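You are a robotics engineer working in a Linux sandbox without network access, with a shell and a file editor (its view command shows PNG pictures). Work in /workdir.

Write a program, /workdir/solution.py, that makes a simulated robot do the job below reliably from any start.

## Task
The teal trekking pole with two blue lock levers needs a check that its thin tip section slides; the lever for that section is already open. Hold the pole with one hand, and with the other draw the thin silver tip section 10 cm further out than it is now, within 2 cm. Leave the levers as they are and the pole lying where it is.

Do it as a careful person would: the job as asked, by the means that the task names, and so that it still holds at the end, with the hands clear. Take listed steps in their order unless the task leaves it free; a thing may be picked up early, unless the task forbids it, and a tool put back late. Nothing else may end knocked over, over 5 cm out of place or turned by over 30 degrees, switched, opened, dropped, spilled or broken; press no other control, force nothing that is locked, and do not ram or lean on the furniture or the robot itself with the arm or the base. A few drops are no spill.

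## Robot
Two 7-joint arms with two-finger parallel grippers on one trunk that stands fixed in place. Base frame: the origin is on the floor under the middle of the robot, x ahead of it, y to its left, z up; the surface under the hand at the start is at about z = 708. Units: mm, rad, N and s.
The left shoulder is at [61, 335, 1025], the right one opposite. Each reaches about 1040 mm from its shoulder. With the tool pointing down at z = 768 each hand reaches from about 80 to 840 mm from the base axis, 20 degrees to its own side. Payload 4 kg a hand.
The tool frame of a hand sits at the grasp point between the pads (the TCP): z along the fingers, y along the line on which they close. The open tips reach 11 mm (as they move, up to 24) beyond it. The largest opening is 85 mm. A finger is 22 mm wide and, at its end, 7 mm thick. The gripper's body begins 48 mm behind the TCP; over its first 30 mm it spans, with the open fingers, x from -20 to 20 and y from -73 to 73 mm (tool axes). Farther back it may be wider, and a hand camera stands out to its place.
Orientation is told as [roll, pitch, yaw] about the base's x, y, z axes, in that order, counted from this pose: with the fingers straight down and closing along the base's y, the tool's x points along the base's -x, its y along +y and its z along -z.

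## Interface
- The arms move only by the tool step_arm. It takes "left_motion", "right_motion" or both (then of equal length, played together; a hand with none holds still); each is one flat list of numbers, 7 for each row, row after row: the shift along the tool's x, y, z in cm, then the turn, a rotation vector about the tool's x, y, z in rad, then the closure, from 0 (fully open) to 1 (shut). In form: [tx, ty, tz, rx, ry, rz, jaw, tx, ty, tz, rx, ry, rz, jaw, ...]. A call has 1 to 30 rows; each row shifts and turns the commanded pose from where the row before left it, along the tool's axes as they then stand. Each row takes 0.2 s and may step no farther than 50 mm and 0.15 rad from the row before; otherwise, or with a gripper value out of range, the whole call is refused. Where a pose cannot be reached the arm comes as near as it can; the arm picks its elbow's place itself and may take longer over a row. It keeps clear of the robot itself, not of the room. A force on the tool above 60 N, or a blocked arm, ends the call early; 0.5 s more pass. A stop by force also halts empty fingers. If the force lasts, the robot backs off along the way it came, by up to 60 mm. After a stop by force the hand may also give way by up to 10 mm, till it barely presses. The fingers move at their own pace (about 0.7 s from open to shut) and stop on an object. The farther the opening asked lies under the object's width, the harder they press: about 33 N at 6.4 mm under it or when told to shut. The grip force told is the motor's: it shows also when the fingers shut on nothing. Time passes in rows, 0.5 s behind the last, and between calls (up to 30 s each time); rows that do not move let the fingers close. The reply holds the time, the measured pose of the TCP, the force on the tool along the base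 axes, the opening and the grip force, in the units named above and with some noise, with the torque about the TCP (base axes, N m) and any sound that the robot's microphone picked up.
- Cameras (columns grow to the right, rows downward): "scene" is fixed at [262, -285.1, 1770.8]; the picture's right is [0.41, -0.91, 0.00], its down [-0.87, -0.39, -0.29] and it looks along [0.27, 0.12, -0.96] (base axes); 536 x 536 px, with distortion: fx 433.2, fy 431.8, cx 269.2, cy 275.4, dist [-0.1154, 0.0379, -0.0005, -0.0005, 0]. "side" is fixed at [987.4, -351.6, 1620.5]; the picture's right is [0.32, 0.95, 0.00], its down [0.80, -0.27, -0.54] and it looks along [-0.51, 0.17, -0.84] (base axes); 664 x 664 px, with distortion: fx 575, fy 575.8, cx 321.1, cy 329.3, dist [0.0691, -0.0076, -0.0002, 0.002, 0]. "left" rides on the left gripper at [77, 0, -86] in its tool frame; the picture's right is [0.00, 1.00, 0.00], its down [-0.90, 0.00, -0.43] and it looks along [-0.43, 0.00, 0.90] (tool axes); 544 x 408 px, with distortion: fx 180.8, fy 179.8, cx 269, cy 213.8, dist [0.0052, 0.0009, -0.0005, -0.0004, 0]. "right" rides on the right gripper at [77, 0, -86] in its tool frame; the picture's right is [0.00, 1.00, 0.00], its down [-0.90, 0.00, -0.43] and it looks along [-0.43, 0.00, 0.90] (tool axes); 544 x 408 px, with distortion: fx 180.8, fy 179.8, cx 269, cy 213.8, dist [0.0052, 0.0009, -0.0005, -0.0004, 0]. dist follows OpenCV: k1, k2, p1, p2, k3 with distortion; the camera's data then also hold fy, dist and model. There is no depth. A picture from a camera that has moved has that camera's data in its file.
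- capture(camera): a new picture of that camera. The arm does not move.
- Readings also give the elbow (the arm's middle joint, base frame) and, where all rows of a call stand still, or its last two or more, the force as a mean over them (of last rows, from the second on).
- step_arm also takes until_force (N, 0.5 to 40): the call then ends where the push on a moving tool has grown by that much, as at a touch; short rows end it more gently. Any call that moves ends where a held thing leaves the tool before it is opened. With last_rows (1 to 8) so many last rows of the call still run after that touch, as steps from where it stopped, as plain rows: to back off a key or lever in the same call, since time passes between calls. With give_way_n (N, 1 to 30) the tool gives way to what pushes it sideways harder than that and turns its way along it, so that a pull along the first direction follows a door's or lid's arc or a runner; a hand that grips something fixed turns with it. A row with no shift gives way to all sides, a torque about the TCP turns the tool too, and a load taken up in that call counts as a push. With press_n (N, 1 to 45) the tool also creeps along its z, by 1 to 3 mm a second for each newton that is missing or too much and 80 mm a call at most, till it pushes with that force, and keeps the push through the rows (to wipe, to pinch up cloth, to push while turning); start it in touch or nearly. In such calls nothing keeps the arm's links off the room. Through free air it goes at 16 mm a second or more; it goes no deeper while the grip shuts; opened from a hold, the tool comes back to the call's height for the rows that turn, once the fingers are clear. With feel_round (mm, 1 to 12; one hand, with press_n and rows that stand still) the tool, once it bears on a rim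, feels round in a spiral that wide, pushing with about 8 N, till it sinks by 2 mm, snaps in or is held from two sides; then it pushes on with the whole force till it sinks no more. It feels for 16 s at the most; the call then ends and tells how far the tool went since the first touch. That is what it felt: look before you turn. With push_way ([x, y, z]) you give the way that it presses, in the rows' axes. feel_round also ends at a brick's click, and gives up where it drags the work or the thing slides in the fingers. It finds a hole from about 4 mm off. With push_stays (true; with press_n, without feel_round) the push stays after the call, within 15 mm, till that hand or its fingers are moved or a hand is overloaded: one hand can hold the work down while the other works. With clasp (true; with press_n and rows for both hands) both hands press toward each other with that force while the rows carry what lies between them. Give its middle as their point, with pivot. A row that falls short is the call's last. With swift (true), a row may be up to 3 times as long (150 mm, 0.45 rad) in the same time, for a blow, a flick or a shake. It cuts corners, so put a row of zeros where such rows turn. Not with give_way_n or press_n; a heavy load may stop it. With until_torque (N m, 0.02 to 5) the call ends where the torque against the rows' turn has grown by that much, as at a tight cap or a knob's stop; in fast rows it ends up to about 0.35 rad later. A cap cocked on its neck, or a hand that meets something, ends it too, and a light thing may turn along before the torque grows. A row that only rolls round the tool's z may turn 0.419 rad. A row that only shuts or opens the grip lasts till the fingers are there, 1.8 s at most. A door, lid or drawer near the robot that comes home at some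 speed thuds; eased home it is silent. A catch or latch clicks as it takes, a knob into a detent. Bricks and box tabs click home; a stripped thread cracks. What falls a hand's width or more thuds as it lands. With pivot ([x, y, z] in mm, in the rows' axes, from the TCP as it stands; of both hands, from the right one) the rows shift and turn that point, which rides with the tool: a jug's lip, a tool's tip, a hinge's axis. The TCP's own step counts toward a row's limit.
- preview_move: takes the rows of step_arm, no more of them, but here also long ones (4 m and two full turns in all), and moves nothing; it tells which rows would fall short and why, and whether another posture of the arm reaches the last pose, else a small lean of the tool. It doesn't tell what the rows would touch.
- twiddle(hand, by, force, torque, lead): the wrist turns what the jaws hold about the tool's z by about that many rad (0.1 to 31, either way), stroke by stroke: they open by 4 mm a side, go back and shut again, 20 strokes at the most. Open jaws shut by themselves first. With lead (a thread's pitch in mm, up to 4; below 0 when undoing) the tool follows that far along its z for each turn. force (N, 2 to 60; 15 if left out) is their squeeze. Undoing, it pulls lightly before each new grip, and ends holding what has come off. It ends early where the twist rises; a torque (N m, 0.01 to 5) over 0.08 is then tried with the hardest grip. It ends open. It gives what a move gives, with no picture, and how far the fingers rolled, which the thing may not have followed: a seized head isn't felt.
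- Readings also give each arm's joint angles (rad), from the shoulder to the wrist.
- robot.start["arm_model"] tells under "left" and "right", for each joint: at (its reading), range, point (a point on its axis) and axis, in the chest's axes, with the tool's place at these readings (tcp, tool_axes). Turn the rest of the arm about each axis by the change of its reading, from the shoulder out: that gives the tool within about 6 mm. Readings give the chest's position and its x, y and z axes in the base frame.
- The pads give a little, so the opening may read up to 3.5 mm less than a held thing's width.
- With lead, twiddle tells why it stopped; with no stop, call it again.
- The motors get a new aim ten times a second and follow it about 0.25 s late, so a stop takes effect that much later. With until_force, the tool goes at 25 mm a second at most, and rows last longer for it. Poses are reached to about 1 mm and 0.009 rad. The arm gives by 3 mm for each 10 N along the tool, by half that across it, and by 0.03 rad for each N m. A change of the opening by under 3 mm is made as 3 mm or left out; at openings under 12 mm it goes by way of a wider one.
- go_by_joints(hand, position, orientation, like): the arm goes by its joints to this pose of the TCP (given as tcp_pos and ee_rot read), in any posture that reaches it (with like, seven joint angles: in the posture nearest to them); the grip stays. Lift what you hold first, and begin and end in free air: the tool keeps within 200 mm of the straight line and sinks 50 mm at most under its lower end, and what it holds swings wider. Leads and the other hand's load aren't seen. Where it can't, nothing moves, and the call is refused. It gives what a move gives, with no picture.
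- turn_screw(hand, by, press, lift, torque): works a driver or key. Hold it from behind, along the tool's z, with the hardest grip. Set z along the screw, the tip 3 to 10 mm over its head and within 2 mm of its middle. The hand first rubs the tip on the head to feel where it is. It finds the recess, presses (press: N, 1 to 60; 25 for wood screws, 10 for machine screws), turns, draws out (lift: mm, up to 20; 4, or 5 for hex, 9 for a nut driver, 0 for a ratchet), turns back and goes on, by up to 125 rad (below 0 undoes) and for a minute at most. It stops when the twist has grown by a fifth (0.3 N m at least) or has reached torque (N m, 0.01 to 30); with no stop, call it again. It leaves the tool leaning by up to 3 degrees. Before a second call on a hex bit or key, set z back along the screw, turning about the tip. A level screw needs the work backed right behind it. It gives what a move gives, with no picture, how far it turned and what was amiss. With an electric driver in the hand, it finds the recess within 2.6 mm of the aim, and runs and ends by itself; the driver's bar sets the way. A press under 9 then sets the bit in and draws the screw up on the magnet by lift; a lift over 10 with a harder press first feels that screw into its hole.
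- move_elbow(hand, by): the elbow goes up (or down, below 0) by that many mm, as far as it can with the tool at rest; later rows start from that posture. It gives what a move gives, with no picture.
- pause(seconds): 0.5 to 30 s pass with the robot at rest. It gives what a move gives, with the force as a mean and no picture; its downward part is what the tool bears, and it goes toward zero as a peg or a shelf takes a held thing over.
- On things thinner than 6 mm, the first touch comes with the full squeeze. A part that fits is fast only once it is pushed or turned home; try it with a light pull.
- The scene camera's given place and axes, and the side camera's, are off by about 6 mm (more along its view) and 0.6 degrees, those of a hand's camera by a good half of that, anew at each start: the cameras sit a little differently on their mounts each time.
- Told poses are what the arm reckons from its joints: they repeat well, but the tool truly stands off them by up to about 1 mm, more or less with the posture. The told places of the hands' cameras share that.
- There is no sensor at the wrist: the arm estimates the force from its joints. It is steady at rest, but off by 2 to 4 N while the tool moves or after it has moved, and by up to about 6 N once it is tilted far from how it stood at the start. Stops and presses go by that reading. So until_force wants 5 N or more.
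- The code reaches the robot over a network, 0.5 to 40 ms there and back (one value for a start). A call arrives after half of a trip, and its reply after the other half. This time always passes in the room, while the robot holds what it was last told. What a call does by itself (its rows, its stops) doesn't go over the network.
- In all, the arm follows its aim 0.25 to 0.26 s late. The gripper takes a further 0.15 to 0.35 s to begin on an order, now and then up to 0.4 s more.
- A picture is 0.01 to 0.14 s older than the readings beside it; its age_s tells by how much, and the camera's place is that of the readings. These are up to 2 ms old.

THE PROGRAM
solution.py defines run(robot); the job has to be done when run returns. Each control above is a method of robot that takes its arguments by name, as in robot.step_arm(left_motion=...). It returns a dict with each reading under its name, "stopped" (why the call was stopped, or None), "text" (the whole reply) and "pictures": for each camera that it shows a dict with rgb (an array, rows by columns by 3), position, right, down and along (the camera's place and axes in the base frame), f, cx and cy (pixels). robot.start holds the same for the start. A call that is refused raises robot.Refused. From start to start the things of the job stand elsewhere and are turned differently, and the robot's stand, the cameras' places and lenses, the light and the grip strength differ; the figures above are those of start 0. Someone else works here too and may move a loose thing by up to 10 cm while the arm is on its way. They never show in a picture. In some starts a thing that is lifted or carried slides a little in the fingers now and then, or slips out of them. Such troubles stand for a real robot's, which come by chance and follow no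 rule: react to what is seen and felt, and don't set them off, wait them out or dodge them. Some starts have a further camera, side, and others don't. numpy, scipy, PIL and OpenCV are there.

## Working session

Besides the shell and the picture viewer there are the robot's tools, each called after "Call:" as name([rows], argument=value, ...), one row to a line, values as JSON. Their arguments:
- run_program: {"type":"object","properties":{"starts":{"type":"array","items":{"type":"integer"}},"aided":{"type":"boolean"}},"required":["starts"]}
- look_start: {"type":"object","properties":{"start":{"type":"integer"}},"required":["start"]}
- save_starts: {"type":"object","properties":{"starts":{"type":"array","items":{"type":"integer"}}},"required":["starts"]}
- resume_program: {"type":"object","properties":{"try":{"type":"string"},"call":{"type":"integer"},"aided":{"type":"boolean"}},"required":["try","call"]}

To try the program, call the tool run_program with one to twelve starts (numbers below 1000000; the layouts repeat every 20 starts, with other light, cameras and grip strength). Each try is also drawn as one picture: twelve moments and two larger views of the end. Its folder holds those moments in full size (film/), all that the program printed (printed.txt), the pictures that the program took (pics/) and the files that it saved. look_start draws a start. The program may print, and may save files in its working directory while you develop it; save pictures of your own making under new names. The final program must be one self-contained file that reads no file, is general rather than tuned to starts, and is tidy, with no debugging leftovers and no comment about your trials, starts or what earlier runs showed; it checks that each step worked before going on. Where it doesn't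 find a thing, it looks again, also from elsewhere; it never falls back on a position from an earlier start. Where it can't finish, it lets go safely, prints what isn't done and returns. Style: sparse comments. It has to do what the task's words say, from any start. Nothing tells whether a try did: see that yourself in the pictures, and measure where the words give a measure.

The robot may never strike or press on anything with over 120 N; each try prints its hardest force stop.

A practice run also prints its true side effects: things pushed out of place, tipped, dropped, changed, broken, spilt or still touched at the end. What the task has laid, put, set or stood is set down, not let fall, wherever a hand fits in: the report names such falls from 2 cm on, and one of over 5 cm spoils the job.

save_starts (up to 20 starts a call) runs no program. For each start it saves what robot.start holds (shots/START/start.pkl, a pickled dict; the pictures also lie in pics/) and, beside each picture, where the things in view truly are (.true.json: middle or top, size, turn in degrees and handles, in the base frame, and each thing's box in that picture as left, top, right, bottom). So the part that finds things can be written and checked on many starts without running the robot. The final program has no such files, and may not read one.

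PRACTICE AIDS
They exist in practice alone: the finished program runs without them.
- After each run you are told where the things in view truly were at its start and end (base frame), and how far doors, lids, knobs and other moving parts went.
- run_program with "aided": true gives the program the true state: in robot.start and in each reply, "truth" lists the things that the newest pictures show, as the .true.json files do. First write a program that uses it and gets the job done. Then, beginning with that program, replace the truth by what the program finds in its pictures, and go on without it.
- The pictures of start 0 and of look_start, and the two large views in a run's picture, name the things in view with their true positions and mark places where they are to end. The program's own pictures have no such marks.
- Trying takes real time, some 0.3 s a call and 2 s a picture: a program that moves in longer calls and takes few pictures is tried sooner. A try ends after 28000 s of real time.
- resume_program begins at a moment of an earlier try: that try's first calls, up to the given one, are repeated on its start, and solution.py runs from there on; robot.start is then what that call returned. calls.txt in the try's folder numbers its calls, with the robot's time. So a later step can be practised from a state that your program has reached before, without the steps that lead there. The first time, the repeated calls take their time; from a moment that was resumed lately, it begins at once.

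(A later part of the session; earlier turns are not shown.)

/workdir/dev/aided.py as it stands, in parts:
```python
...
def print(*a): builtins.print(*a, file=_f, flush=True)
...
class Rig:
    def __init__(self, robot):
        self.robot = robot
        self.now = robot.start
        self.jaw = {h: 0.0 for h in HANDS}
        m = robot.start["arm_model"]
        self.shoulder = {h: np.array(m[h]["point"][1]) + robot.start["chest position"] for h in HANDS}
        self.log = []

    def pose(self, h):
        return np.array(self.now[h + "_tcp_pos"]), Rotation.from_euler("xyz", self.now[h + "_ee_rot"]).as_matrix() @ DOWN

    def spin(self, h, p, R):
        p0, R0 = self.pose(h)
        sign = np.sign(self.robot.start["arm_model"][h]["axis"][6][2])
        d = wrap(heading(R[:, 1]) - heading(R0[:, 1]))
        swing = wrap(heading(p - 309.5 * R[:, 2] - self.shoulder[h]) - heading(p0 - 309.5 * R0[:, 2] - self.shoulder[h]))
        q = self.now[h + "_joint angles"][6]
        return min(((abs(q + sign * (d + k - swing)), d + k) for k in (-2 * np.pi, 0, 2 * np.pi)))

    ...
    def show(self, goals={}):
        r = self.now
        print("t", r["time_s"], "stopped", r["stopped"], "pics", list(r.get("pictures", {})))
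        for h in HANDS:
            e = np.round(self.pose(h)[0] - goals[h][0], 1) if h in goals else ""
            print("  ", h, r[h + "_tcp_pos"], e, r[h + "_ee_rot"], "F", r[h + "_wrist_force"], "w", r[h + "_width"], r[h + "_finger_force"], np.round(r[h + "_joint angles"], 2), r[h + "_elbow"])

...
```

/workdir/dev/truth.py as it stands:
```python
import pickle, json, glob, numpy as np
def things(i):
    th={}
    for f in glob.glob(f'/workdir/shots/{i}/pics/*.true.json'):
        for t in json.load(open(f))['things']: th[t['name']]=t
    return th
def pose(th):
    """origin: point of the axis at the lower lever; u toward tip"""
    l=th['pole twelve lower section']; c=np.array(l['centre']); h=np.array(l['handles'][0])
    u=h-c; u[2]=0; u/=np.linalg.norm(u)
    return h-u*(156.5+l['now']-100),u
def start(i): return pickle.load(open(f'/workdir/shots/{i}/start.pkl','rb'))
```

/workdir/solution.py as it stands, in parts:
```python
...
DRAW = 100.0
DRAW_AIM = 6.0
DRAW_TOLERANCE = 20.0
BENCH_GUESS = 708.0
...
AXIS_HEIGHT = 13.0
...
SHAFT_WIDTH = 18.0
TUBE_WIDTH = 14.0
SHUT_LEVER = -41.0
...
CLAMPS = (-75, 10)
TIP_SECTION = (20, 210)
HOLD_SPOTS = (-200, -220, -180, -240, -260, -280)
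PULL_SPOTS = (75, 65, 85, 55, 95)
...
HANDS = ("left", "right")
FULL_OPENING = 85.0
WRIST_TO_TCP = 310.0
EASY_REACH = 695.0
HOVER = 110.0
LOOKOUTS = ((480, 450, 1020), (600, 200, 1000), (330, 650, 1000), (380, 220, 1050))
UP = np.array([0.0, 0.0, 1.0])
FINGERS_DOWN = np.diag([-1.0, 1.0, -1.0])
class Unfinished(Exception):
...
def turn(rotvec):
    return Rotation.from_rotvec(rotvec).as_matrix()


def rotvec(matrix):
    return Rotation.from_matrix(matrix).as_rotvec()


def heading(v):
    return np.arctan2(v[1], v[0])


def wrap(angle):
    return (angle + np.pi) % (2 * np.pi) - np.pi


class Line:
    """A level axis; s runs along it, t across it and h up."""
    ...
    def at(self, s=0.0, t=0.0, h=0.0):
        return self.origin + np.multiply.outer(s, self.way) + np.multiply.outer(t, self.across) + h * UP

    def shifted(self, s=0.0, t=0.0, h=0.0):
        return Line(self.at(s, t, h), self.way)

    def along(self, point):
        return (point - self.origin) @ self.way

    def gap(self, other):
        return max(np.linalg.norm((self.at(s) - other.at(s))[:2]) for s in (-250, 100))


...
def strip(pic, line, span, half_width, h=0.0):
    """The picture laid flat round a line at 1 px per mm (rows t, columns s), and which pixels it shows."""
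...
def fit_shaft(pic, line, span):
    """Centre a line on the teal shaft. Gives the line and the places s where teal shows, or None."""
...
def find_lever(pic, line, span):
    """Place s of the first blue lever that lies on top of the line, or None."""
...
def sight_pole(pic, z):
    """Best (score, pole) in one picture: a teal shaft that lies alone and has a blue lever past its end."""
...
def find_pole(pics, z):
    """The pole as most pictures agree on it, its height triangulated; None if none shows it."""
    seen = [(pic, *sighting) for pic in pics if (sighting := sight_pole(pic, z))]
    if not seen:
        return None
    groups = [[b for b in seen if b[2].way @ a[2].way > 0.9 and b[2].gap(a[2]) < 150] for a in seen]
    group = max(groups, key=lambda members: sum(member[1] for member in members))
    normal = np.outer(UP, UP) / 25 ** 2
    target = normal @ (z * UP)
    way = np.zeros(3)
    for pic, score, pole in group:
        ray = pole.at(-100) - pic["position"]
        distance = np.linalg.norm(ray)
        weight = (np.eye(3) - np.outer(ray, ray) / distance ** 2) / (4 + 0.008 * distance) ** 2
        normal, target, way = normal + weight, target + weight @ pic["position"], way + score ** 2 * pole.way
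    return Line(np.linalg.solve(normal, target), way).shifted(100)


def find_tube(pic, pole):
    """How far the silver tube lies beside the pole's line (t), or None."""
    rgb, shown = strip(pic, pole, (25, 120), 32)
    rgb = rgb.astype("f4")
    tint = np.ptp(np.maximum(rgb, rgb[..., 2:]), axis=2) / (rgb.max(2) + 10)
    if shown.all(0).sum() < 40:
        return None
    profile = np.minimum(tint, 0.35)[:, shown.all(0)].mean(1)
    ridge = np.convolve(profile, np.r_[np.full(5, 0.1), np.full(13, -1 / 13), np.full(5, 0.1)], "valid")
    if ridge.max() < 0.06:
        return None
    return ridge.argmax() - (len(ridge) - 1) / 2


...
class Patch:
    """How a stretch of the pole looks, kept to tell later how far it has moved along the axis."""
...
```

```bash
cd /workdir; cat >> solution.py <<'E'


# ---- Grips ----

def finger_reach(opening):
    return 24.3 - 13.3 * (opening / FULL_OPENING) ** 2.7


def finger_drop(axes, opening):
    """How far the lowest corner of a fingertip lies below the TCP."""
    return -finger_reach(opening) * axes[2, 2] + 11 * abs(axes[2, 0]) + (opening / 2 + 7) * abs(axes[2, 1])


class Grip:
    """A grip from above across the pole, with the hand's camera on the handle's side."""

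    def __init__(self, spot, width, pitch, roll):
        self.spot, self.width = spot, width
        self.opening = width + 28 - 45 * abs(roll)
        self.lean = turn([roll, 0, 0]) @ turn([0, pitch, 0]) @ FINGERS_DOWN
        drop = max(finger_drop(self.lean, opening) for opening in (width, self.opening))
        self.standoff = (drop + 1.5 - AXIS_HEIGHT) / -self.lean[2, 2]

    def pose(self, pole, slide=0.0, back=0.0):
        axes = np.column_stack([pole.way, pole.across, UP]) @ self.lean
        return pole.at(self.spot + slide) - (self.standoff + back) * axes[:, 2], axes


def plan_grip(pole, shoulder, spots, width, stroke):
    """The grip that leans least while its whole stroke stays well within the arm's reach."""
    def cost(choice):
        spot, pitch, roll = choice
        grip = Grip(spot, width, pitch, roll)
        wrists = [grip.pose(pole, slide, WRIST_TO_TCP + back)[0] for slide in (0, stroke) for back in (0, HOVER)]
        stretch = max(0.0, np.linalg.norm(wrists - shoulder, axis=1).max() - EASY_REACH)
        shallow = max(0.0, grip.standoff + 7 - finger_reach(width))
        return ((stretch / 18) ** 2 + (stretch / 27) ** 8 + (shallow / 3) ** 2
                + (pitch / 0.4) ** 2 + (roll / 0.2) ** 2 + 0.08 * spots.index(spot))

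    choices = itertools.product(spots, np.radians(np.arange(-15, 37, 3)), np.radians(np.arange(-24, 25, 3)))
    spot, pitch, roll = min(choices, key=cost)
    return Grip(spot, width, pitch, roll)


# ---- Robot ----

class Rig:
    def __init__(self, robot):
        self.robot = robot
        self.reading = robot.start
        self.cameras = list(robot.start["pictures"])
        self.opening = dict.fromkeys(HANDS, FULL_OPENING)
        chest, model = np.array(robot.start["chest position"]), robot.start["arm_model"]
        chest_axes = np.array(robot.start["chest axes"])
        self.shoulder = {hand: chest + model[hand]["point"][1] @ chest_axes for hand in HANDS}
        self.roll_sense = {hand: -np.sign(np.dot(model[hand]["axis"][6], model[hand]["tool_axes"][2]))
                           for hand in HANDS}

    def pose(self, hand):
        axes = Rotation.from_euler("xyz", self.reading[hand + "_ee_rot"]).as_matrix() @ FINGERS_DOWN
        return np.array(self.reading[hand + "_tcp_pos"]), axes

    def holds(self, hand, width):
        return (self.opening[hand] == 0 and self.reading[hand + "_finger_force"] > 8
                and abs(self.reading[hand + "_width"] - width) < 4)

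    def look(self, camera):
        self.reading = self.robot.capture(camera=camera)
        return dict(self.reading["pictures"][camera], camera=camera)

    def play(self, rows, **guard):
        """Run rows of shift and turn for each hand; False if something stopped them."""
        for first in range(0, len(next(iter(rows.values()))), 30):
            motions = {hand + "_motion": [float(value) for row in hand_rows[first:first + 30]
                                          for value in (*row, 1 - self.opening[hand] / FULL_OPENING)]
                       for hand, hand_rows in rows.items()}
            self.reading = self.robot.step_arm(**motions, **guard)
            if self.reading["stopped"]:
                return False
        return True

    def set_opening(self, hand, opening):
        self.opening[hand] = opening
        self.play({hand: [np.zeros(6)]})

    def full_turns(self, hand, position, axes, yaw):
        """The whole turn, in rad, to add to a yaw so that the last joint ends within its range."""
        before, after = (heading(p - WRIST_TO_TCP * a[:, 2] - self.shoulder[hand])
                         for p, a in (self.pose(hand), (position, axes)))
        joint = self.reading[hand + "_joint angles"][6] + self.roll_sense[hand] * (yaw - wrap(after - before))
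        return self.roll_sense[hand] * (wrap(joint) - joint)

    def move(self, goals, step=40.0, unwind=False, **guard):
        """Take hands to poses along straight lines, by at most step mm a row."""
        legs, count = {}, 1
        for hand, (position, axes) in goals.items():
            start, start_axes = self.pose(hand)
            yaw = wrap(heading(axes[:, 1]) - heading(start_axes[:, 1]))
            if unwind:
                yaw += self.full_turns(hand, position, axes, yaw)
            lean = rotvec((turn(yaw * UP) @ start_axes).T @ axes)
            legs[hand] = position - start, start_axes, yaw, lean
            count = max(count, np.linalg.norm(position - start) / step, (abs(yaw) + np.linalg.norm(lean)) / 0.14)
        count = int(np.ceil(count))
        rows = {}
        for hand, (shift, start_axes, yaw, lean) in legs.items():
            path = [turn(part * yaw * UP) @ start_axes @ turn(part * lean) for part in np.linspace(0, 1, count + 1)]
            rows[hand] = [np.r_[a.T @ shift / count / 10, rotvec(a.T @ b)] for a, b in zip(path, path[1:])]
        return self.play(rows, **guard)

    def is_at(self, hand, goal):
        position, axes = self.pose(hand)
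        return np.linalg.norm(position - goal[0]) < 6 and np.linalg.norm(rotvec(axes.T @ goal[1])) < 0.04

    def travel(self, goals):
        """Move through free air with open fingers, one hand at a time if together they fall short."""
        self.opening.update(dict.fromkeys(goals, FULL_OPENING))
        self.move(goals, unwind=True)
        for hand in 2 * list(goals):
            if not self.is_at(hand, goals[hand]):
                self.move({hand: goals[hand]}, unwind=True)
        return all(self.is_at(hand, goal) for hand, goal in goals.items())

    def rise(self, hand, z):
        position, axes = self.pose(hand)
        if position[2] < z - 5:
            self.move({hand: (position + axes[:, 2] * (z - position[2]) / axes[2, 2], axes)}, step=25)


# ---- The job ----

class Job:
    def __init__(self, robot):
        self.rig = Rig(robot)
        self.pole = None
        self.holder = self.puller = None
        self.grips = {}
        self.clamps = self.tip_section = None
        self.drawn = 0.0

    def axis_level(self):
        return BENCH_GUESS + AXIS_HEIGHT if self.pole is None else self.pole.origin[2]

    def pose(self, hand, slide=0.0, back=0.0):
        return self.grips[hand].pose(self.pole, slide, back)

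    def holding(self):
        return self.holder is not None and self.rig.holds(self.holder, SHAFT_WIDTH)

    def search(self):
        rig = self.rig
        for lookout in (None, *LOOKOUTS):
            if lookout:
                x, y, z = lookout
                yaws = {hand: heading(rig.pose(hand)[1][:, 1]) - np.pi / 2 for hand in HANDS}
                rig.travel({hand: (np.array([x, side * y, z]), turn(yaws[hand] * UP) @ FINGERS_DOWN)
                            for hand, side in zip(HANDS, (1, -1))})
            pole = find_pole([rig.look(camera) for camera in rig.cameras], self.axis_level())
            if pole:
                return pole
        raise Unfinished("the pole was not found")

    def plan(self):
        self.puller, self.holder = HANDS if self.pole.way[1] > 0 else HANDS[::-1]
        shoulder = self.rig.shoulder
        self.grips = {self.holder: plan_grip(self.pole, shoulder[self.holder], HOLD_SPOTS, SHAFT_WIDTH, 0),
                      self.puller: plan_grip(self.pole, shoulder[self.puller], PULL_SPOTS, TUBE_WIDTH, DRAW)}

    def anchored(self, line, pic):
        """The line with its origin at the levers as the picture shows them, or None."""
        lever = find_lever(pic, line, (int(SHUT_LEVER) - 45, int(SHUT_LEVER) + 45))
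        return None if lever is None else line.shifted(lever - SHUT_LEVER)

    def hover(self):
        """Bring both hands over their grips; False if the pole turns out to lie elsewhere."""
        self.plan()
        arrived = self.rig.travel({hand: self.pose(hand, back=HOVER) for hand in HANDS})
        sighting = sight_pole(self.rig.look(self.holder), self.axis_level())
        if sighting is None:
            self.pole = self.search()
            return False
        expected, self.pole = self.pole, sighting[1]
        if self.pole.gap(expected) > 30:
            return False
        if not arrived:
            raise Unfinished("the hands cannot reach the pole")
        self.pole = self.anchored(self.pole, self.rig.look(self.puller)) or self.pole
        return True

    def feel_bench(self):
        """Lower the holding hand astride the shaft till a fingertip meets the bench, which sets the pole's height."""
        rig, hand = self.rig, self.holder
        rig.opening[hand] = self.grips[hand].opening
        if not rig.move({hand: self.pose(hand, back=60), self.puller: self.pose(self.puller, back=HOVER)}, step=20):
            return False
        if rig.move({hand: self.pose(hand, back=10)}, step=5, until_force=8):
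            if rig.move({hand: self.pose(hand, back=-32)}, step=1.5, until_force=8):
                return False
        position, axes = rig.pose(hand)
        level = position[2] - finger_drop(axes, rig.reading[hand + "_width"]) + AXIS_HEIGHT
        self.pole = Line(self.pole.origin + axes[:, 2] * (level - self.axis_level()) / axes[2, 2], self.pole.way)
        return rig.move({hand: self.pose(hand)}, step=5)

    def close_on_shaft(self):
        """Check that the shaft still lies between the fingers, centre them on it and shut them."""
        rig, hand = self.rig, self.holder
        spot = self.grips[hand].spot
        fit = fit_shaft(rig.look(hand), self.pole, (spot - 110, spot + 30))
        seen = fit and self.anchored(fit[0], rig.look(self.puller))
        if not seen or seen.gap(self.pole) > 20 or abs((seen.at(spot) - self.pole.at(spot)) @ seen.across) > 9:
            return False
        self.pole = seen
        rig.move({hand: self.pose(hand), self.puller: self.pose(self.puller, back=HOVER)}, step=5)
        rig.set_opening(hand, 0)
        return self.holding()

    def take_hold(self):
        for _ in range(8):
            self.let_go(HOVER)
            if self.hover():
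                level = self.axis_level()
                if self.feel_bench() and self.close_on_shaft():
                    return
                self.pole = self.pole.shifted(h=level - self.axis_level())
        raise Unfinished("the pole could not be held")

    def view(self, slide, back=HOVER):
        self.rig.opening[self.puller] = FULL_OPENING
        goal = self.pose(self.puller, slide, back)
        if not self.rig.is_at(self.puller, goal):
            self.rig.move({self.puller: goal}, step=30)
        return self.rig.look(self.puller)

    def aim_at_tube(self):
        """Lay the axis through the hold and the silver tube, and note how things look before any pull."""
        for slide, back in ((0, HOVER), (0, 75), (20, 95)):
            pic = self.view(slide, back)
            pole = self.anchored(self.pole, pic)
            offset = pole and find_tube(pic, pole)
            if offset is not None:
                break
        else:
            raise Unfinished("the silver tip section was not found")
        spot = self.grips[self.holder].spot
        held = pole.at(spot)
        self.pole = Line(held, pole.at(np.mean(BARE_TUBE), offset) - held).shifted(-spot)
        if self.tip_section is None:
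            self.clamps = Patch(pic, self.pole, CLAMPS, 12, 12)
            self.tip_section = Patch(pic, self.pole, TIP_SECTION, 4, 5)

    def close_on_tube(self, slide):
        rig, hand = self.rig, self.puller
        rig.opening[hand] = self.grips[hand].opening
        goal = self.pose(hand, slide)
        if not (rig.move({hand: self.pose(hand, slide, HOVER)}) and rig.move({hand: self.pose(hand, slide, 45)}, step=20)):
            return False
        if not rig.move({hand: goal}, step=4, until_force=8):
            position, axes = rig.pose(hand)
            if position[2] - goal[0][2] > 4:
                return False
            rig.move({hand: (position - 1.5 * axes[:, 2], axes)})
        rig.set_opening(hand, 0)
        return rig.holds(hand, TUBE_WIDTH)

    def spread(self):
        return self.pole.along(self.rig.pose(self.puller)[0]) - self.pole.along(self.rig.pose(self.holder)[0])

    def stroke(self):
        """Grip the tube and slide it by what is still missing. Gives how far the hands moved apart."""
        rig, hand = self.rig, self.puller
        moved = 0.0
        if self.close_on_tube(np.clip(self.drawn, 0, 1.2 * DRAW)) and self.holding():
            before = self.spread()
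            for _ in range(3):
                position, axes = rig.pose(hand)
                missing = DRAW - self.drawn - moved
                free = rig.move({hand: (position + missing * self.pole.way, axes)}, step=5, until_force=25)
                moved = self.spread() - before
                if not (free and rig.holds(hand, TUBE_WIDTH) and self.holding()) or abs(DRAW - self.drawn - moved) < 2:
                    break
        self.release(hand, HOVER)
        return moved

    def measure(self, expected):
        """How far the tip section has come out of its clamp since the first look, or None if the pictures don't tell."""
        ahead = np.clip(expected, 0, DRAW)
        pics = []
        for views in (((ahead, HOVER), (0, HOVER)), ((DRAW / 2, HOVER), (DRAW, 75), (0, 85))):
            pics += [self.view(slide, back) for slide, back in views]
            clamps = self.clamps.travel(pics, self.pole, -40, 110)
            tip = self.tip_section.travel(pics, self.pole, -40, 180)
            if clamps is not None and tip is not None:
                return tip - clamps
        return None

    def release(self, hand, height):
        if self.rig.opening[hand] == 0:
            self.rig.set_opening(hand, self.grips[hand].opening)
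        self.rig.rise(hand, self.axis_level() + height)

    def let_go(self, height):
        for hand in (self.puller, self.holder) if self.grips else ():
            self.release(hand, height)

    def do(self):
        start = self.rig.robot.start["pictures"]
        pics = [dict(pic, camera=camera) for camera, pic in start.items()]
        self.pole = find_pole(pics, self.axis_level()) or self.search()
        for _ in range(5):
            if not self.holding():
                self.take_hold()
            self.aim_at_tube()
            felt = self.drawn + self.stroke()
            seen = self.measure(felt)
            self.drawn = felt if seen is None else seen
            print(f"Tip section drawn by {felt:.0f} mm by the hands' travel,",
                  "not confirmed by the pictures" if seen is None else f"{seen:.0f} mm by the pictures")
            if abs(self.drawn - DRAW) <= DRAW_AIM:
                break
        if abs(self.drawn - DRAW) > DRAW_TOLERANCE:
            raise Unfinished(f"the tip section is drawn by {self.drawn:.0f} mm instead of {DRAW:.0f}")
        self.let_go(HOVER + 40)
        self.check_end()

    def check_end(self):
        rig = self.rig
        if any(rig.pose(hand)[0][2] < self.axis_level() + 80 for hand in HANDS):
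            raise Unfinished("a hand is not clear of the pole")
        rig.set_opening(self.holder, FULL_OPENING)
        pole = (find_pole([rig.look(self.holder)], self.axis_level())
                or find_pole([rig.look(camera) for camera in rig.cameras], self.axis_level()))
        if pole is None or pole.gap(self.pole) > 50:
            raise Unfinished("the tip section is drawn, but the pole is not seen lying where it was")


def run(robot):
    job = Job(robot)
    try:
        job.do()
        print("Done: the tip section slides and is drawn out, and the hands are clear.")
    except (Unfinished, robot.Refused) as problem:
        job.let_go(HOVER + 40)
        print("Not done:", problem)
E
python3 - <<'E'
s=open('/workdir/solution.py').read()
s=s.replace("TIP_SECTION = (20, 210)\n","BARE_TUBE = (25, 120)\nTIP_SECTION = (20, 210)\n").replace("strip(pic, pole, (25, 120), 32)","strip(pic, pole, BARE_TUBE, 32)")
open('/workdir/solution.py','w').write(s)
E
cat > dev/t_plan.py <<'E'
import sys,time; sys.path[:0]=['dev','.']
from truth import *
import solution as S
class R: pass
for i in range(20):
    r=R(); r.start=start(i); o,u=pose(things(i)); o[2]=721
    j=S.Job(r); j.pole=S.Line(o,u); t=time.time(); j.plan(); t=time.time()-t; out=[]
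    for h,st in((j.holder,0),(j.puller,100)):
        g=j.grips[h]; far=max(np.linalg.norm(g.pose(j.pole,s,310+b)[0]-j.rig.shoulder[h]) for s in(0,st) for b in(0,110))
        p,a=j.pose(h,back=110); yaw=S.wrap(S.heading(a[:,1])-S.heading(j.rig.pose(h)[1][:,1])); 
        out.append('%5s s%4d pitch %3.0f roll %3.0f depth %4.1f far %3.0f turn %4.0f'%(h,g.spot,np.degrees(np.arcsin(-g.lean[0,2])),np.degrees(np.arcsin(g.lean[1,2])),24.2-g.standoff,far,np.degrees(yaw+j.rig.full_turns(h,p,a,yaw))))
    print('%2d'%i,*out,'%.1f'%t,j.rig.roll_sense if i==0 else '')
E
python3 dev/t_plan.py
```

```text
 0 right s-200 pitch  -0 roll   0 depth 11.6 far 515 turn   81  left s  75 pitch  -0 roll   0 depth 11.5 far 671 turn   81 0.2 {'left': np.float64(-1.0), 'right': np.float64(1.0)}
 1 right s-200 pitch  -0 roll  -3 depth 10.8 far 693 turn -273  left s  75 pitch   9 roll  -6 depth  8.5 far 699 turn   87 0.2 
 2 right s-200 pitch  -6 roll   0 depth 10.5 far 686 turn -287  left s  75 pitch  -9 roll  -6 depth  8.5 far 697 turn   73 0.2 
 3  left s-220 pitch  -6 roll   3 depth  9.7 far 691 turn  277 right s  75 pitch  -0 roll   3 depth 10.8 far 686 turn  278 0.2 
 4 right s-200 pitch  -0 roll   0 depth 11.6 far 638 turn -260  left s  75 pitch  -0 roll   0 depth 11.5 far 661 turn  100 0.2 
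 5 right s-200 pitch  -0 roll  -3 depth 10.8 far 695 turn -261  left s  75 pitch   3 roll   0 depth 10.9 far 697 turn   99 0.2 
 6 right s-200 pitch  -0 roll   0 depth 11.6 far 664 turn   79  left s  75 pitch  -0 roll   0 depth 11.5 far 657 turn -281 0.2 
 7 right s-200 pitch  -0 roll   0 depth 11.6 far 619 turn -284  left s  75 pitch   3 roll  -3 depth 10.2 far 698 turn   76 0.2 
 8  left s-200 pitch   3 roll   3 depth 10.2 far 695 turn -132 right s  75 pitch  -0 roll   0 depth 11.5 far 580 turn -132 0.2 
 9 right s-200 pitch  -0 roll   0 depth 11.6 far 594 turn -257  left s  75 pitch  -0 roll   0 depth 11.5 far 419 turn -257 0.2 
10 right s-200 pitch  -0 roll   0 depth 11.6 far 655 turn -266  left s  75 pitch  -0 roll   0 depth 11.5 far 665 turn   94 0.2 
11  left s-200 pitch  -0 roll   0 depth 11.6 far 635 turn  235 right s  75 pitch  -0 roll   0 depth 11.5 far 532 turn -125 0.2 
12 right s-200 pitch  -0 roll   0 depth 11.6 far 696 turn -258  left s  75 pitch  -0 roll   0 depth 11.5 far 591 turn -258 0.2 
13  left s-200 pitch  -0 roll   0 depth 11.6 far 592 turn  284 right s  75 pitch  -0 roll   0 depth 11.5 far 659 turn  284 0.2 
14  left s-200 pitch  -0 roll   0 depth 11.6 far 644 turn  -93 right s  75 pitch  -0 roll   0 depth 11.5 far 496 turn  267 0.2 
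15 right s-200 pitch  -0 roll   0 depth 11.6 far 658 turn   78  left s  75 pitch  -0 roll   0 depth 11.5 far 677 turn   78 0.2 
16 right s-200 pitch  -0 roll   0 depth 11.6 far 549 turn  103  left s  75 pitch  -0 roll   0 depth 11.5 far 640 turn  103 0.2 
17 right s-200 pitch  -0 roll   0 depth 11.6 far 506 turn -265  left s  75 pitch  -0 roll   0 depth 11.5 far 581 turn   95 0.2 
18 right s-200 pitch  -0 roll   0 depth 11.6 far 419 turn   60  left s  95 pitch  15 roll -12 depth  5.0 far 709 turn   60 0.2 
19 right s-200 pitch  -0 roll   0 depth 11.6 far 561 turn -277  left s  75 pitch  -0 roll   0 depth 11.5 far 569 turn   83 0.2 
```

Call:
run_program(starts=[20,21,25,29,31,38])

```text
start 20: the program crashed; ended at 3 s after 3 calls; force stops 0; side effects: none; picture: runs/004_start20/film.png
truly, at the start (base frame, mm): number twelve trekking pole middle [550.0, -391.0, 728.0], turned 81.0 degrees; pole twelve lower section middle [583.0, -165.0, 721.0], slid to 100.0 (shut 0.0, open 330.0); pole twelve middle section middle [563.0, -289.0, 722.0], slid to 0.0 (shut 0.0, open 340.0); wrist strap middle [511.0, -605.0, 723.0]; pole twelve worn upper lever handle middle [593.0, -155.0, 735.0], turned to -0.0 degrees (shut 0.0, open 110.0); pole twelve worn lower lever handle middle [612.0, -116.0, 741.0], turned to 110.0 degrees (shut 0.0, open 110.0); tool drawer middle [612.0, 262.0, 593.0], slid to 0.0 (shut 0.0, open 300.0); spares drawer middle [612.0, -275.0, 593.0], slid to 0.0 (shut 0.0, open 300.0); wrist strap middle [843.0, 71.0, 715.0]
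truly, at the end (base frame, mm): number twelve trekking pole middle [550.0, -391.0, 728.0], turned 81.0 degrees; pole twelve lower section middle [583.0, -165.0, 721.0], slid to 100.0 (shut 0.0, open 330.0); pole twelve middle section middle [563.0, -289.0, 722.0], slid to 0.0 (shut 0.0, open 340.0); pole twelve worn lower lever handle middle [612.0, -116.0, 741.0], turned to 110.0 degrees (shut 0.0, open 110.0); pole twelve worn upper lever handle middle [593.0, -155.0, 735.0], turned to -0.0 degrees (shut 0.0, open 110.0); spares drawer middle [612.0, -275.0, 593.0], slid to 0.0 (shut 0.0, open 300.0); wrist strap middle [837.0, -155.0, 715.0]; wrist strap middle [864.0, -12.0, 716.0]; wrist strap middle [843.0, 71.0, 715.0]; wrist strap middle [876.0, -86.0, 716.0]; wrist strap middle [511.0, -605.0, 723.0]; wrist strap middle [874.0, -245.0, 716.0]; wrist strap middle [936.0, -45.0, 730.0]; wrist strap middle [931.0, 32.0, 730.0]; wrist strap middle [911.0, -284.0, 726.0]; wrist strap middle [934.0, -199.0, 731.0]
truly, parts that move: pole twelve lower section slides from 0 (shut) to 330 (open) mm: 100 at the start, 100 to 100 on the way, 100 at the end; pole twelve middle section slides from 0 (shut) to 340 (open) mm: 0 at the start, 0 to 0 on the way, 0 at the end; pole twelve worn upper lever handle turns from 0 (shut) to 110 (open) degrees: -0 at the start, -0 to -0 on the way, -0 at the end; pole twelve worn lower lever handle turns from 0 (shut) to 110 (open) degrees: 110 at the start, 110 to 110 on the way, 110 at the end; tool drawer slides from 0 (shut) to 300 (open) mm: 0 at the start, 0 to 0 on the way, 0 at the end; spares drawer slides from 0 (shut) to 300 (open) mm: 0 at the start, 0 to 0 on the way, 0 at the end
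Traceback (most recent call last):
  File "solution.py", line 580, in run
    job.do()
    ~~~~~~^^
  File "solution.py", line 552, in do
    self.take_hold()
    ~~~~~~~~~~~~~~^^
  File "solution.py", line 463, in take_hold
    if self.feel_bench() and self.close_on_shaft():
       ~~~~~~~~~~~~~~~^^
  File "solution.py", line 435, in feel_bench
    if not rig.move({hand: self.pose(hand, back=60), self.puller: self.pose(self.puller, back=HOVER)}, step=20):
           ~~~~~~~~^^^^^^^^^^^^^^^^^^^^^^^^^^^^^^^^^^^^^^^^^^^^^^^^^^^^^^^^^^^^^^^^^^^^^^^^^^^^^^^^^^^^^^^^^^^^
  File "solution.py", line 338, in move
    start, start_axes = self.pose(hand)
                        ~~~~~~~~~^^^^^^
  File "solution.py", line 301, in pose
    axes = Rotation.from_euler("xyz", self.reading[hand + "_ee_rot"]).as_matrix() @ FINGERS_DOWN
                                      ~~~~~~~~~~~~^^^^^^^^^^^^^^^^^^
KeyError: 'right_ee_rot'

start 21: the program crashed; ended at 8 s after 4 calls; force stops 0; side effects: none; picture: runs/004_start21/film.png
truly, at the start (base frame, mm): number twelve trekking pole middle [745.0, -260.0, 729.0], turned 87.0 degrees; pole twelve lower section middle [753.0, -32.0, 721.0], slid to 100.0 (shut 0.0, open 330.0); pole twelve middle section middle [747.0, -157.0, 722.0], slid to 0.0 (shut 0.0, open 340.0); tool drawer middle [662.0, 262.0, 593.0], slid to 0.0 (shut 0.0, open 300.0); pole twelve worn upper lever handle middle [762.0, -20.0, 735.0], turned to -0.0 degrees (shut 0.0, open 110.0); pole twelve worn lower lever handle middle [777.0, 20.0, 741.0], turned to 110.0 degrees (shut 0.0, open 110.0); pole twelve upper thumb nut middle [771.0, -21.0, 711.0], turned 87.0 degrees; pole twelve lower thumb nut middle [773.0, 20.0, 711.0], turned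 87.0 degrees
truly, at the end (base frame, mm): number twelve trekking pole middle [745.0, -260.0, 729.0], turned 87.0 degrees; pole twelve lower section middle [753.0, -32.0, 721.0], slid to 100.0 (shut 0.0, open 330.0); pole twelve middle section middle [747.0, -157.0, 722.0], slid to 0.0 (shut 0.0, open 340.0); pole twelve worn lower lever handle middle [777.0, 20.0, 741.0], turned to 110.0 degrees (shut 0.0, open 110.0); pole twelve lower thumb nut middle [773.0, 20.0, 711.0], turned 87.0 degrees; pole twelve worn upper lever handle middle [762.0, -20.0, 735.0], turned to -0.0 degrees (shut 0.0, open 110.0); pole twelve upper thumb nut middle [771.0, -21.0, 711.0], turned 87.0 degrees; wrist strap middle [893.0, 71.0, 715.0]; wrist strap middle [887.0, -155.0, 715.0]; wrist strap middle [924.0, -245.0, 716.0]; wrist strap middle [914.0, -12.0, 716.0]; wrist strap middle [926.0, -86.0, 716.0]; wrist strap middle [981.0, 32.0, 730.0]; wrist strap middle [984.0, -199.0, 731.0]; wrist strap middle [961.0, -284.0, 726.0]; wrist strap middle [986.0, -45.0, 730.0]
truly, parts that move: pole twelve lower section slides from 0 (shut) to 330 (open) mm: 100 at the start, 100 to 100 on the way, 100 at the end; pole twelve middle section slides from 0 (shut) to 340 (open) mm: 0 at the start, 0 to 0 on the way, 0 at the end; tool drawer slides from 0 (shut) to 300 (open) mm: 0 at the start, 0 to 0 on the way, 0 at the end; pole twelve worn upper lever handle turns from 0 (shut) to 110 (open) degrees: -0 at the start, -0 to -0 on the way, -0 at the end; pole twelve worn lower lever handle turns from 0 (shut) to 110 (open) degrees: 110 at the start, 110 to 110 on the way, 110 at the end; spares drawer slides from 0 (shut) to 300 (open) mm: 0 at the start, 0 to 0 on the way, 0 at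 the end
Traceback (most recent call last):
  File "solution.py", line 580, in run
    job.do()
    ~~~~~~^^
  File "solution.py", line 552, in do
    self.take_hold()
    ~~~~~~~~~~~~~~^^
  File "solution.py", line 463, in take_hold
    if self.feel_bench() and self.close_on_shaft():
       ~~~~~~~~~~~~~~~^^
  File "solution.py", line 435, in feel_bench
    if not rig.move({hand: self.pose(hand, back=60), self.puller: self.pose(self.puller, back=HOVER)}, step=20):
           ~~~~~~~~^^^^^^^^^^^^^^^^^^^^^^^^^^^^^^^^^^^^^^^^^^^^^^^^^^^^^^^^^^^^^^^^^^^^^^^^^^^^^^^^^^^^^^^^^^^^
  File "solution.py", line 338, in move
    start, start_axes = self.pose(hand)
                        ~~~~~~~~~^^^^^^
  File "solution.py", line 301, in pose
    axes = Rotation.from_euler("xyz", self.reading[hand + "_ee_rot"]).as_matrix() @ FINGERS_DOWN
                                      ~~~~~~~~~~~~^^^^^^^^^^^^^^^^^^
KeyError: 'right_ee_rot'

start 25: the program crashed; ended at 9 s after 4 calls; force stops 0; side effects: none; picture: runs/004_start25/film.png
truly, at the start (base frame, mm): number twelve trekking pole middle [766.0, -267.0, 728.0], turned 99.0 degrees; pole twelve lower section middle [727.0, -43.0, 721.0], slid to 100.0 (shut 0.0, open 330.0); pole twelve middle section middle [747.0, -166.0, 722.0], slid to 0.0 (shut 0.0, open 340.0); pole twelve worn upper lever handle middle [734.0, -29.0, 735.0], turned to -0.0 degrees (shut 0.0, open 110.0); pole twelve worn lower lever handle middle [739.0, 13.0, 741.0], turned to 110.0 degrees (shut 0.0, open 110.0); tool drawer middle [601.0, -88.0, 593.0], slid to 0.0 (shut 0.0, open 300.0)
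truly, at the end (base frame, mm): number twelve trekking pole middle [766.0, -267.0, 728.0], turned 99.0 degrees; pole twelve lower section middle [727.0, -43.0, 721.0], slid to 100.0 (shut 0.0, open 330.0); pole twelve middle section middle [747.0, -166.0, 722.0], slid to 0.0 (shut 0.0, open 340.0); pole twelve worn lower lever handle middle [739.0, 13.0, 741.0], turned to 110.0 degrees (shut 0.0, open 110.0); pole twelve worn upper lever handle middle [734.0, -29.0, 735.0], turned to -0.0 degrees (shut 0.0, open 110.0); wrist strap middle [899.0, -61.0, 715.0]; wrist strap middle [973.0, -105.0, 716.0]; wrist strap middle [989.0, -25.0, 730.0]; wrist strap middle [1034.0, -148.0, 716.0]; wrist strap middle [796.0, -483.0, 722.0]; wrist strap middle [1054.0, -224.0, 715.0]; wrist strap middle [1047.0, -77.0, 730.0]; number one trekking pole middle [1103.0, 148.0, 732.0], turned 47.0 degrees; number two trekking pole middle [1133.0, 122.0, 732.0], turned 47.0 degrees; wrist strap middle [1145.0, -262.0, 716.0]; wrist strap middle [1155.0, -187.0, 731.0]
truly, parts that move: pole twelve lower section slides from 0 (shut) to 330 (open) mm: 100 at the start, 100 to 100 on the way, 100 at the end; pole twelve middle section slides from 0 (shut) to 340 (open) mm: 0 at the start, 0 to 0 on the way, 0 at the end; pole twelve worn upper lever handle turns from 0 (shut) to 110 (open) degrees: -0 at the start, -0 to -0 on the way, -0 at the end; pole twelve worn lower lever handle turns from 0 (shut) to 110 (open) degrees: 110 at the start, 110 to 110 on the way, 110 at the end; tool drawer slides from 0 (shut) to 300 (open) mm: 0 at the start, 0 to 0 on the way, 0 at the end
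Traceback (most recent call last):
  File "solution.py", line 580, in run
    job.do()
    ~~~~~~^^
  File "solution.py", line 552, in do
    self.take_hold()
    ~~~~~~~~~~~~~~^^
  File "solution.py", line 463, in take_hold
    if self.feel_bench() and self.close_on_shaft():
       ~~~~~~~~~~~~~~~^^
  File "solution.py", line 435, in feel_bench
    if not rig.move({hand: self.pose(hand, back=60), self.puller: self.pose(self.puller, back=HOVER)}, step=20):
           ~~~~~~~~^^^^^^^^^^^^^^^^^^^^^^^^^^^^^^^^^^^^^^^^^^^^^^^^^^^^^^^^^^^^^^^^^^^^^^^^^^^^^^^^^^^^^^^^^^^^
  File "solution.py", line 338, in move
    start, start_axes = self.pose(hand)
                        ~~~~~~~~~^^^^^^
  File "solution.py", line 301, in pose
    axes = Rotation.from_euler("xyz", self.reading[hand + "_ee_rot"]).as_matrix() @ FINGERS_DOWN
                                      ~~~~~~~~~~~~^^^^^^^^^^^^^^^^^^
KeyError: 'right_ee_rot'

start 29: the program crashed; ended at 8 s after 4 calls; force stops 0; side effects: none; picture: runs/004_start29/film.png
truly, at the start (base frame, mm): number twelve trekking pole middle [538.0, -49.0, 729.0], turned 103.0 degrees; pole twelve lower section middle [483.0, 172.0, 721.0], slid to 100.0 (shut 0.0, open 330.0); pole twelve middle section middle [512.0, 51.0, 722.0], slid to 0.0 (shut 0.0, open 340.0); pole twelve worn upper lever handle middle [489.0, 186.0, 735.0], turned to -0.0 degrees (shut 0.0, open 110.0); pole twelve worn lower lever handle middle [491.0, 229.0, 741.0], turned to 110.0 degrees (shut 0.0, open 110.0); wrist strap middle [584.0, -261.0, 724.0]; wrist strap middle [843.0, 71.0, 715.0]
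truly, at the end (base frame, mm): number twelve trekking pole middle [538.0, -49.0, 729.0], turned 103.0 degrees; pole twelve lower section middle [483.0, 172.0, 721.0], slid to 100.0 (shut 0.0, open 330.0); pole twelve middle section middle [512.0, 51.0, 722.0], slid to 0.0 (shut 0.0, open 340.0); pole twelve worn lower lever handle middle [491.0, 229.0, 741.0], turned to 110.0 degrees (shut 0.0, open 110.0); pole twelve worn upper lever handle middle [489.0, 186.0, 735.0], turned to -0.0 degrees (shut 0.0, open 110.0); tool drawer middle [612.0, 262.0, 593.0], slid to 0.0 (shut 0.0, open 300.0); wrist strap middle [584.0, -261.0, 724.0]; wrist strap middle [843.0, 71.0, 715.0]; wrist strap middle [864.0, -12.0, 716.0]; wrist strap middle [837.0, -154.0, 715.0]; wrist strap middle [876.0, -86.0, 716.0]; spares drawer middle [612.0, -275.0, 593.0], slid to 0.0 (shut 0.0, open 300.0); wrist strap middle [931.0, 32.0, 730.0]; wrist strap middle [936.0, -45.0, 730.0]
truly, parts that move: pole twelve lower section slides from 0 (shut) to 330 (open) mm: 100 at the start, 100 to 100 on the way, 100 at the end; pole twelve middle section slides from 0 (shut) to 340 (open) mm: 0 at the start, 0 to 0 on the way, 0 at the end; pole twelve worn upper lever handle turns from 0 (shut) to 110 (open) degrees: -0 at the start, -0 to -0 on the way, -0 at the end; pole twelve worn lower lever handle turns from 0 (shut) to 110 (open) degrees: 110 at the start, 110 to 110 on the way, 110 at the end; tool drawer slides from 0 (shut) to 300 (open) mm: 0 at the start, 0 to 0 on the way, 0 at the end; spares drawer slides from 0 (shut) to 300 (open) mm: 0 at the start, 0 to 0 on the way, 0 at the end
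Traceback (most recent call last):
  File "solution.py", line 580, in run
    job.do()
    ~~~~~~^^
  File "solution.py", line 552, in do
    self.take_hold()
    ~~~~~~~~~~~~~~^^
  File "solution.py", line 463, in take_hold
    if self.feel_bench() and self.close_on_shaft():
       ~~~~~~~~~~~~~~~^^
  File "solution.py", line 435, in feel_bench
    if not rig.move({hand: self.pose(hand, back=60), self.puller: self.pose(self.puller, back=HOVER)}, step=20):
           ~~~~~~~~^^^^^^^^^^^^^^^^^^^^^^^^^^^^^^^^^^^^^^^^^^^^^^^^^^^^^^^^^^^^^^^^^^^^^^^^^^^^^^^^^^^^^^^^^^^^
  File "solution.py", line 338, in move
    start, start_axes = self.pose(hand)
                        ~~~~~~~~~^^^^^^
  File "solution.py", line 301, in pose
    axes = Rotation.from_euler("xyz", self.reading[hand + "_ee_rot"]).as_matrix() @ FINGERS_DOWN
                                      ~~~~~~~~~~~~^^^^^^^^^^^^^^^^^^
KeyError: 'right_ee_rot'

start 31: the program crashed; ended at 7 s after 3 calls; force stops 0; side effects: none; picture: runs/004_start31/film.png
truly, at the start (base frame, mm): number twelve trekking pole middle [699.0, 225.0, 729.0], turned -124.0 degrees; pole twelve lower section middle [573.0, 36.0, 721.0], slid to 100.0 (shut 0.0, open 330.0); pole twelve worn upper lever handle middle [559.0, 30.0, 735.0], turned to -0.0 degrees (shut 0.0, open 110.0); pole twelve worn lower lever handle middle [525.0, 3.0, 741.0], turned to 110.0 degrees (shut 0.0, open 110.0); pole twelve middle section middle [643.0, 139.0, 722.0], slid to 0.0 (shut 0.0, open 340.0); spares drawer middle [663.0, 151.0, 593.0], slid to 0.0 (shut 0.0, open 300.0); wrist strap middle [868.0, -67.0, 726.0]
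truly, at the end (base frame, mm): number twelve trekking pole middle [699.0, 225.0, 729.0], turned -124.0 degrees; pole twelve lower section middle [573.0, 36.0, 721.0], slid to 100.0 (shut 0.0, open 330.0); pole twelve middle section middle [643.0, 139.0, 722.0], slid to 0.0 (shut 0.0, open 340.0); pole twelve worn lower lever handle middle [525.0, 3.0, 741.0], turned to 110.0 degrees (shut 0.0, open 110.0); pole twelve worn upper lever handle middle [559.0, 30.0, 735.0], turned to -0.0 degrees (shut 0.0, open 110.0); spares drawer middle [663.0, 151.0, 593.0], slid to 0.0 (shut 0.0, open 300.0); wrist strap middle [907.0, 77.0, 715.0]; wrist strap middle [869.0, -14.0, 716.0]; wrist strap middle [825.0, 402.0, 724.0]; wrist strap middle [868.0, -67.0, 726.0]; wrist strap middle [983.0, 98.0, 716.0]; wrist strap middle [944.0, -24.0, 731.0]; wrist strap middle [1026.0, 159.0, 716.0]; wrist strap middle [1054.0, 84.0, 730.0]; wrist strap middle [1070.0, 232.0, 715.0]; wrist strap middle [1046.0, -15.0, 729.0]
truly, parts that move: pole twelve lower section slides from 0 (shut) to 330 (open) mm: 100 at the start, 100 to 100 on the way, 100 at the end; pole twelve worn upper lever handle turns from 0 (shut) to 110 (open) degrees: -0 at the start, -0 to -0 on the way, -0 at the end; pole twelve worn lower lever handle turns from 0 (shut) to 110 (open) degrees: 110 at the start, 110 to 110 on the way, 110 at the end; pole twelve middle section slides from 0 (shut) to 340 (open) mm: 0 at the start, 0 to 0 on the way, 0 at the end; spares drawer slides from 0 (shut) to 300 (open) mm: 0 at the start, 0 to 0 on the way, 0 at the end
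Traceback (most recent call last):
  File "solution.py", line 580, in run
    job.do()
    ~~~~~~^^
  File "solution.py", line 552, in do
    self.take_hold()
    ~~~~~~~~~~~~~~^^
  File "solution.py", line 463, in take_hold
    if self.feel_bench() and self.close_on_shaft():
       ~~~~~~~~~~~~~~~^^
  File "solution.py", line 435, in feel_bench
    if not rig.move({hand: self.pose(hand, back=60), self.puller: self.pose(self.puller, back=HOVER)}, step=20):
           ~~~~~~~~^^^^^^^^^^^^^^^^^^^^^^^^^^^^^^^^^^^^^^^^^^^^^^^^^^^^^^^^^^^^^^^^^^^^^^^^^^^^^^^^^^^^^^^^^^^^
  File "solution.py", line 338, in move
    start, start_axes = self.pose(hand)
                        ~~~~~~~~~^^^^^^
  File "solution.py", line 301, in pose
    axes = Rotation.from_euler("xyz", self.reading[hand + "_ee_rot"]).as_matrix() @ FINGERS_DOWN
                                      ~~~~~~~~~~~~^^^^^^^^^^^^^^^^^^
KeyError: 'left_ee_rot'

start 38: the program crashed; ended at 3 s after 3 calls; force stops 0; side effects: none; picture: runs/004_start38/film.png
truly, at the start (base frame, mm): number twelve trekking pole middle [318.0, -665.0, 729.0], turned 60.0 degrees; pole twelve lower section middle [431.0, -467.0, 721.0], slid to 100.0 (shut 0.0, open 330.0); pole twelve middle section middle [368.0, -575.0, 722.0], slid to 0.0 (shut 0.0, open 340.0); pole twelve worn upper lever handle middle [444.0, -460.0, 735.0], turned to -0.0 degrees (shut 0.0, open 110.0); pole twelve worn lower lever handle middle [475.0, -431.0, 741.0], turned to 110.0 degrees (shut 0.0, open 110.0); spares drawer middle [274.0, -733.0, 593.0], slid to 0.0 (shut 0.0, open 300.0); wrist strap middle [518.0, -807.0, 715.0]; wrist strap middle [205.0, -851.0, 724.0]; wrist strap middle [638.0, -725.0, 716.0]; wrist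 strap middle [681.0, -652.0, 715.0]; wrist strap middle [594.0, -786.0, 716.0]; tool drawer middle [654.0, -353.0, 593.0], slid to 0.0 (shut 0.0, open 300.0)
truly, at the end (base frame, mm): number twelve trekking pole middle [318.0, -665.0, 729.0], turned 60.0 degrees; pole twelve lower section middle [431.0, -467.0, 721.0], slid to 100.0 (shut 0.0, open 330.0); pole twelve middle section middle [368.0, -575.0, 722.0], slid to 0.0 (shut 0.0, open 340.0); pole twelve worn lower lever handle middle [475.0, -431.0, 741.0], turned to 110.0 degrees (shut 0.0, open 110.0); worn lower lock lever middle [472.0, -430.0, 728.0], turned 60.0 degrees; pole twelve worn upper lever handle middle [444.0, -460.0, 735.0], turned to -0.0 degrees (shut 0.0, open 110.0); wrist strap middle [518.0, -807.0, 715.0]; spares drawer middle [274.0, -733.0, 593.0], slid to 0.0 (shut 0.0, open 300.0); tool drawer middle [654.0, -353.0, 593.0], slid to 0.0 (shut 0.0, open 300.0); wrist strap middle [205.0, -851.0, 724.0]; wrist strap middle [594.0, -786.0, 716.0]; wrist strap middle [638.0, -725.0, 716.0]; wrist strap middle [480.0, -898.0, 716.0]; wrist strap middle [681.0, -652.0, 715.0]; wrist strap middle [665.0, -800.0, 730.0]; wrist strap middle [556.0, -908.0, 731.0]
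truly, parts that move: pole twelve lower section slides from 0 (shut) to 330 (open) mm: 100 at the start, 100 to 100 on the way, 100 at the end; pole twelve middle section slides from 0 (shut) to 340 (open) mm: 0 at the start, 0 to 0 on the way, 0 at the end; pole twelve worn upper lever handle turns from 0 (shut) to 110 (open) degrees: -0 at the start, -0 to -0 on the way, -0 at the end; pole twelve worn lower lever handle turns from 0 (shut) to 110 (open) degrees: 110 at the start, 110 to 110 on the way, 110 at the end; spares drawer slides from 0 (shut) to 300 (open) mm: 0 at the start, 0 to 0 on the way, 0 at the end; tool drawer slides from 0 (shut) to 300 (open) mm: 0 at the start, 0 to 0 on the way, 0 at the end
Traceback (most recent call last):
  File "solution.py", line 580, in run
    job.do()
    ~~~~~~^^
  File "solution.py", line 552, in do
    self.take_hold()
    ~~~~~~~~~~~~~~^^
  File "solution.py", line 463, in take_hold
    if self.feel_bench() and self.close_on_shaft():
       ~~~~~~~~~~~~~~~^^
  File "solution.py", line 435, in feel_bench
    if not rig.move({hand: self.pose(hand, back=60), self.puller: self.pose(self.puller, back=HOVER)}, step=20):
           ~~~~~~~~^^^^^^^^^^^^^^^^^^^^^^^^^^^^^^^^^^^^^^^^^^^^^^^^^^^^^^^^^^^^^^^^^^^^^^^^^^^^^^^^^^^^^^^^^^^^
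  File "solution.py", line 338, in move
    start, start_axes = self.pose(hand)
                        ~~~~~~~~~^^^^^^
  File "solution.py", line 301, in pose
    axes = Rotation.from_euler("xyz", self.reading[hand + "_ee_rot"]).as_matrix() @ FINGERS_DOWN
                                      ~~~~~~~~~~~~^^^^^^^^^^^^^^^^^^
KeyError: 'right_ee_rot'
```

```bash
cd /workdir; python3 - <<'E'
s=open('solution.py').read()
s=s.replace('''        self.reading = self.robot.capture(camera=camera)
        return dict(self.reading["pictures"][camera], camera=camera)''','''        return dict(self.robot.capture(camera=camera)["pictures"][camera], camera=camera)''')
open('solution.py','w').write(s)
E
```

```text
(no output)
```

Call:
run_program(starts=[38])

```text
start 38: the program ran to its end; ended at 35 s after 29 calls; force stops 0; side effects: none; picture: runs/005_start38/film.png
truly, at the start (base frame, mm): number twelve trekking pole middle [318.0, -665.0, 729.0], turned 60.0 degrees; pole twelve lower section middle [431.0, -467.0, 721.0], slid to 100.0 (shut 0.0, open 330.0); pole twelve middle section middle [368.0, -575.0, 722.0], slid to 0.0 (shut 0.0, open 340.0); pole twelve worn upper lever handle middle [444.0, -460.0, 735.0], turned to -0.0 degrees (shut 0.0, open 110.0); pole twelve worn lower lever handle middle [475.0, -431.0, 741.0], turned to 110.0 degrees (shut 0.0, open 110.0); spares drawer middle [274.0, -733.0, 593.0], slid to 0.0 (shut 0.0, open 300.0); wrist strap middle [518.0, -807.0, 715.0]; wrist strap middle [205.0, -851.0, 724.0]; wrist strap middle [638.0, -725.0, 716.0]; wrist strap middle [681.0, -652.0, 715.0]; wrist strap middle [594.0, -786.0, 716.0]; tool drawer middle [654.0, -353.0, 593.0], slid to 0.0 (shut 0.0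, open 300.0)
truly, at the end (base frame, mm): number twelve trekking pole middle [316.0, -664.0, 729.0], turned 59.0 degrees; pole twelve lower section middle [480.0, -380.0, 721.0], slid to 199.9 (shut 0.0, open 330.0); pole twelve middle section middle [366.0, -574.0, 722.0], slid to 0.0 (shut 0.0, open 340.0); pole twelve worn lower lever handle middle [474.0, -431.0, 741.0], turned to 110.0 degrees (shut 0.0, open 110.0); pole twelve worn upper lever handle middle [443.0, -460.0, 735.0], turned to -0.0 degrees (shut 0.0, open 110.0); wrist strap middle [518.0, -807.0, 715.0]; spares drawer middle [274.0, -733.0, 593.0], slid to 0.0 (shut 0.0, open 300.0); wrist strap middle [202.0, -849.0, 724.0]; tool drawer middle [654.0, -353.0, 593.0], slid to 0.0 (shut 0.0, open 300.0); wrist strap middle [594.0, -786.0, 716.0]; wrist strap middle [638.0, -725.0, 716.0]; wrist strap middle [480.0, -898.0, 716.0]; wrist strap middle [681.0, -652.0, 715.0]; wrist strap middle [556.0, -908.0, 731.0]; wrist strap middle [665.0, -800.0, 730.0]; wrist strap middle [479.0, -951.0, 726.0]
truly, parts that move: pole twelve lower section slides from 0 (shut) to 330 (open) mm: 100 at the start, 100 to 199.9 on the way, 199.9 at the end; pole twelve middle section slides from 0 (shut) to 340 (open) mm: 0 at the start, 0 to 0 on the way, 0 at the end; pole twelve worn upper lever handle turns from 0 (shut) to 110 (open) degrees: -0 at the start, -0 to -0 on the way, -0 at the end; pole twelve worn lower lever handle turns from 0 (shut) to 110 (open) degrees: 110 at the start, 110 to 110 on the way, 110 at the end; spares drawer slides from 0 (shut) to 300 (open) mm: 0 at the start, 0 to 0 on the way, 0 at the end; tool drawer slides from 0 (shut) to 300 (open) mm: 0 at the start, 0 to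 0 on the way, 0 at the end
Tip section drawn by 100 mm by the hands' travel, 100 mm by the pictures
Done: the tip section slides and is drawn out, and the hands are clear.
```

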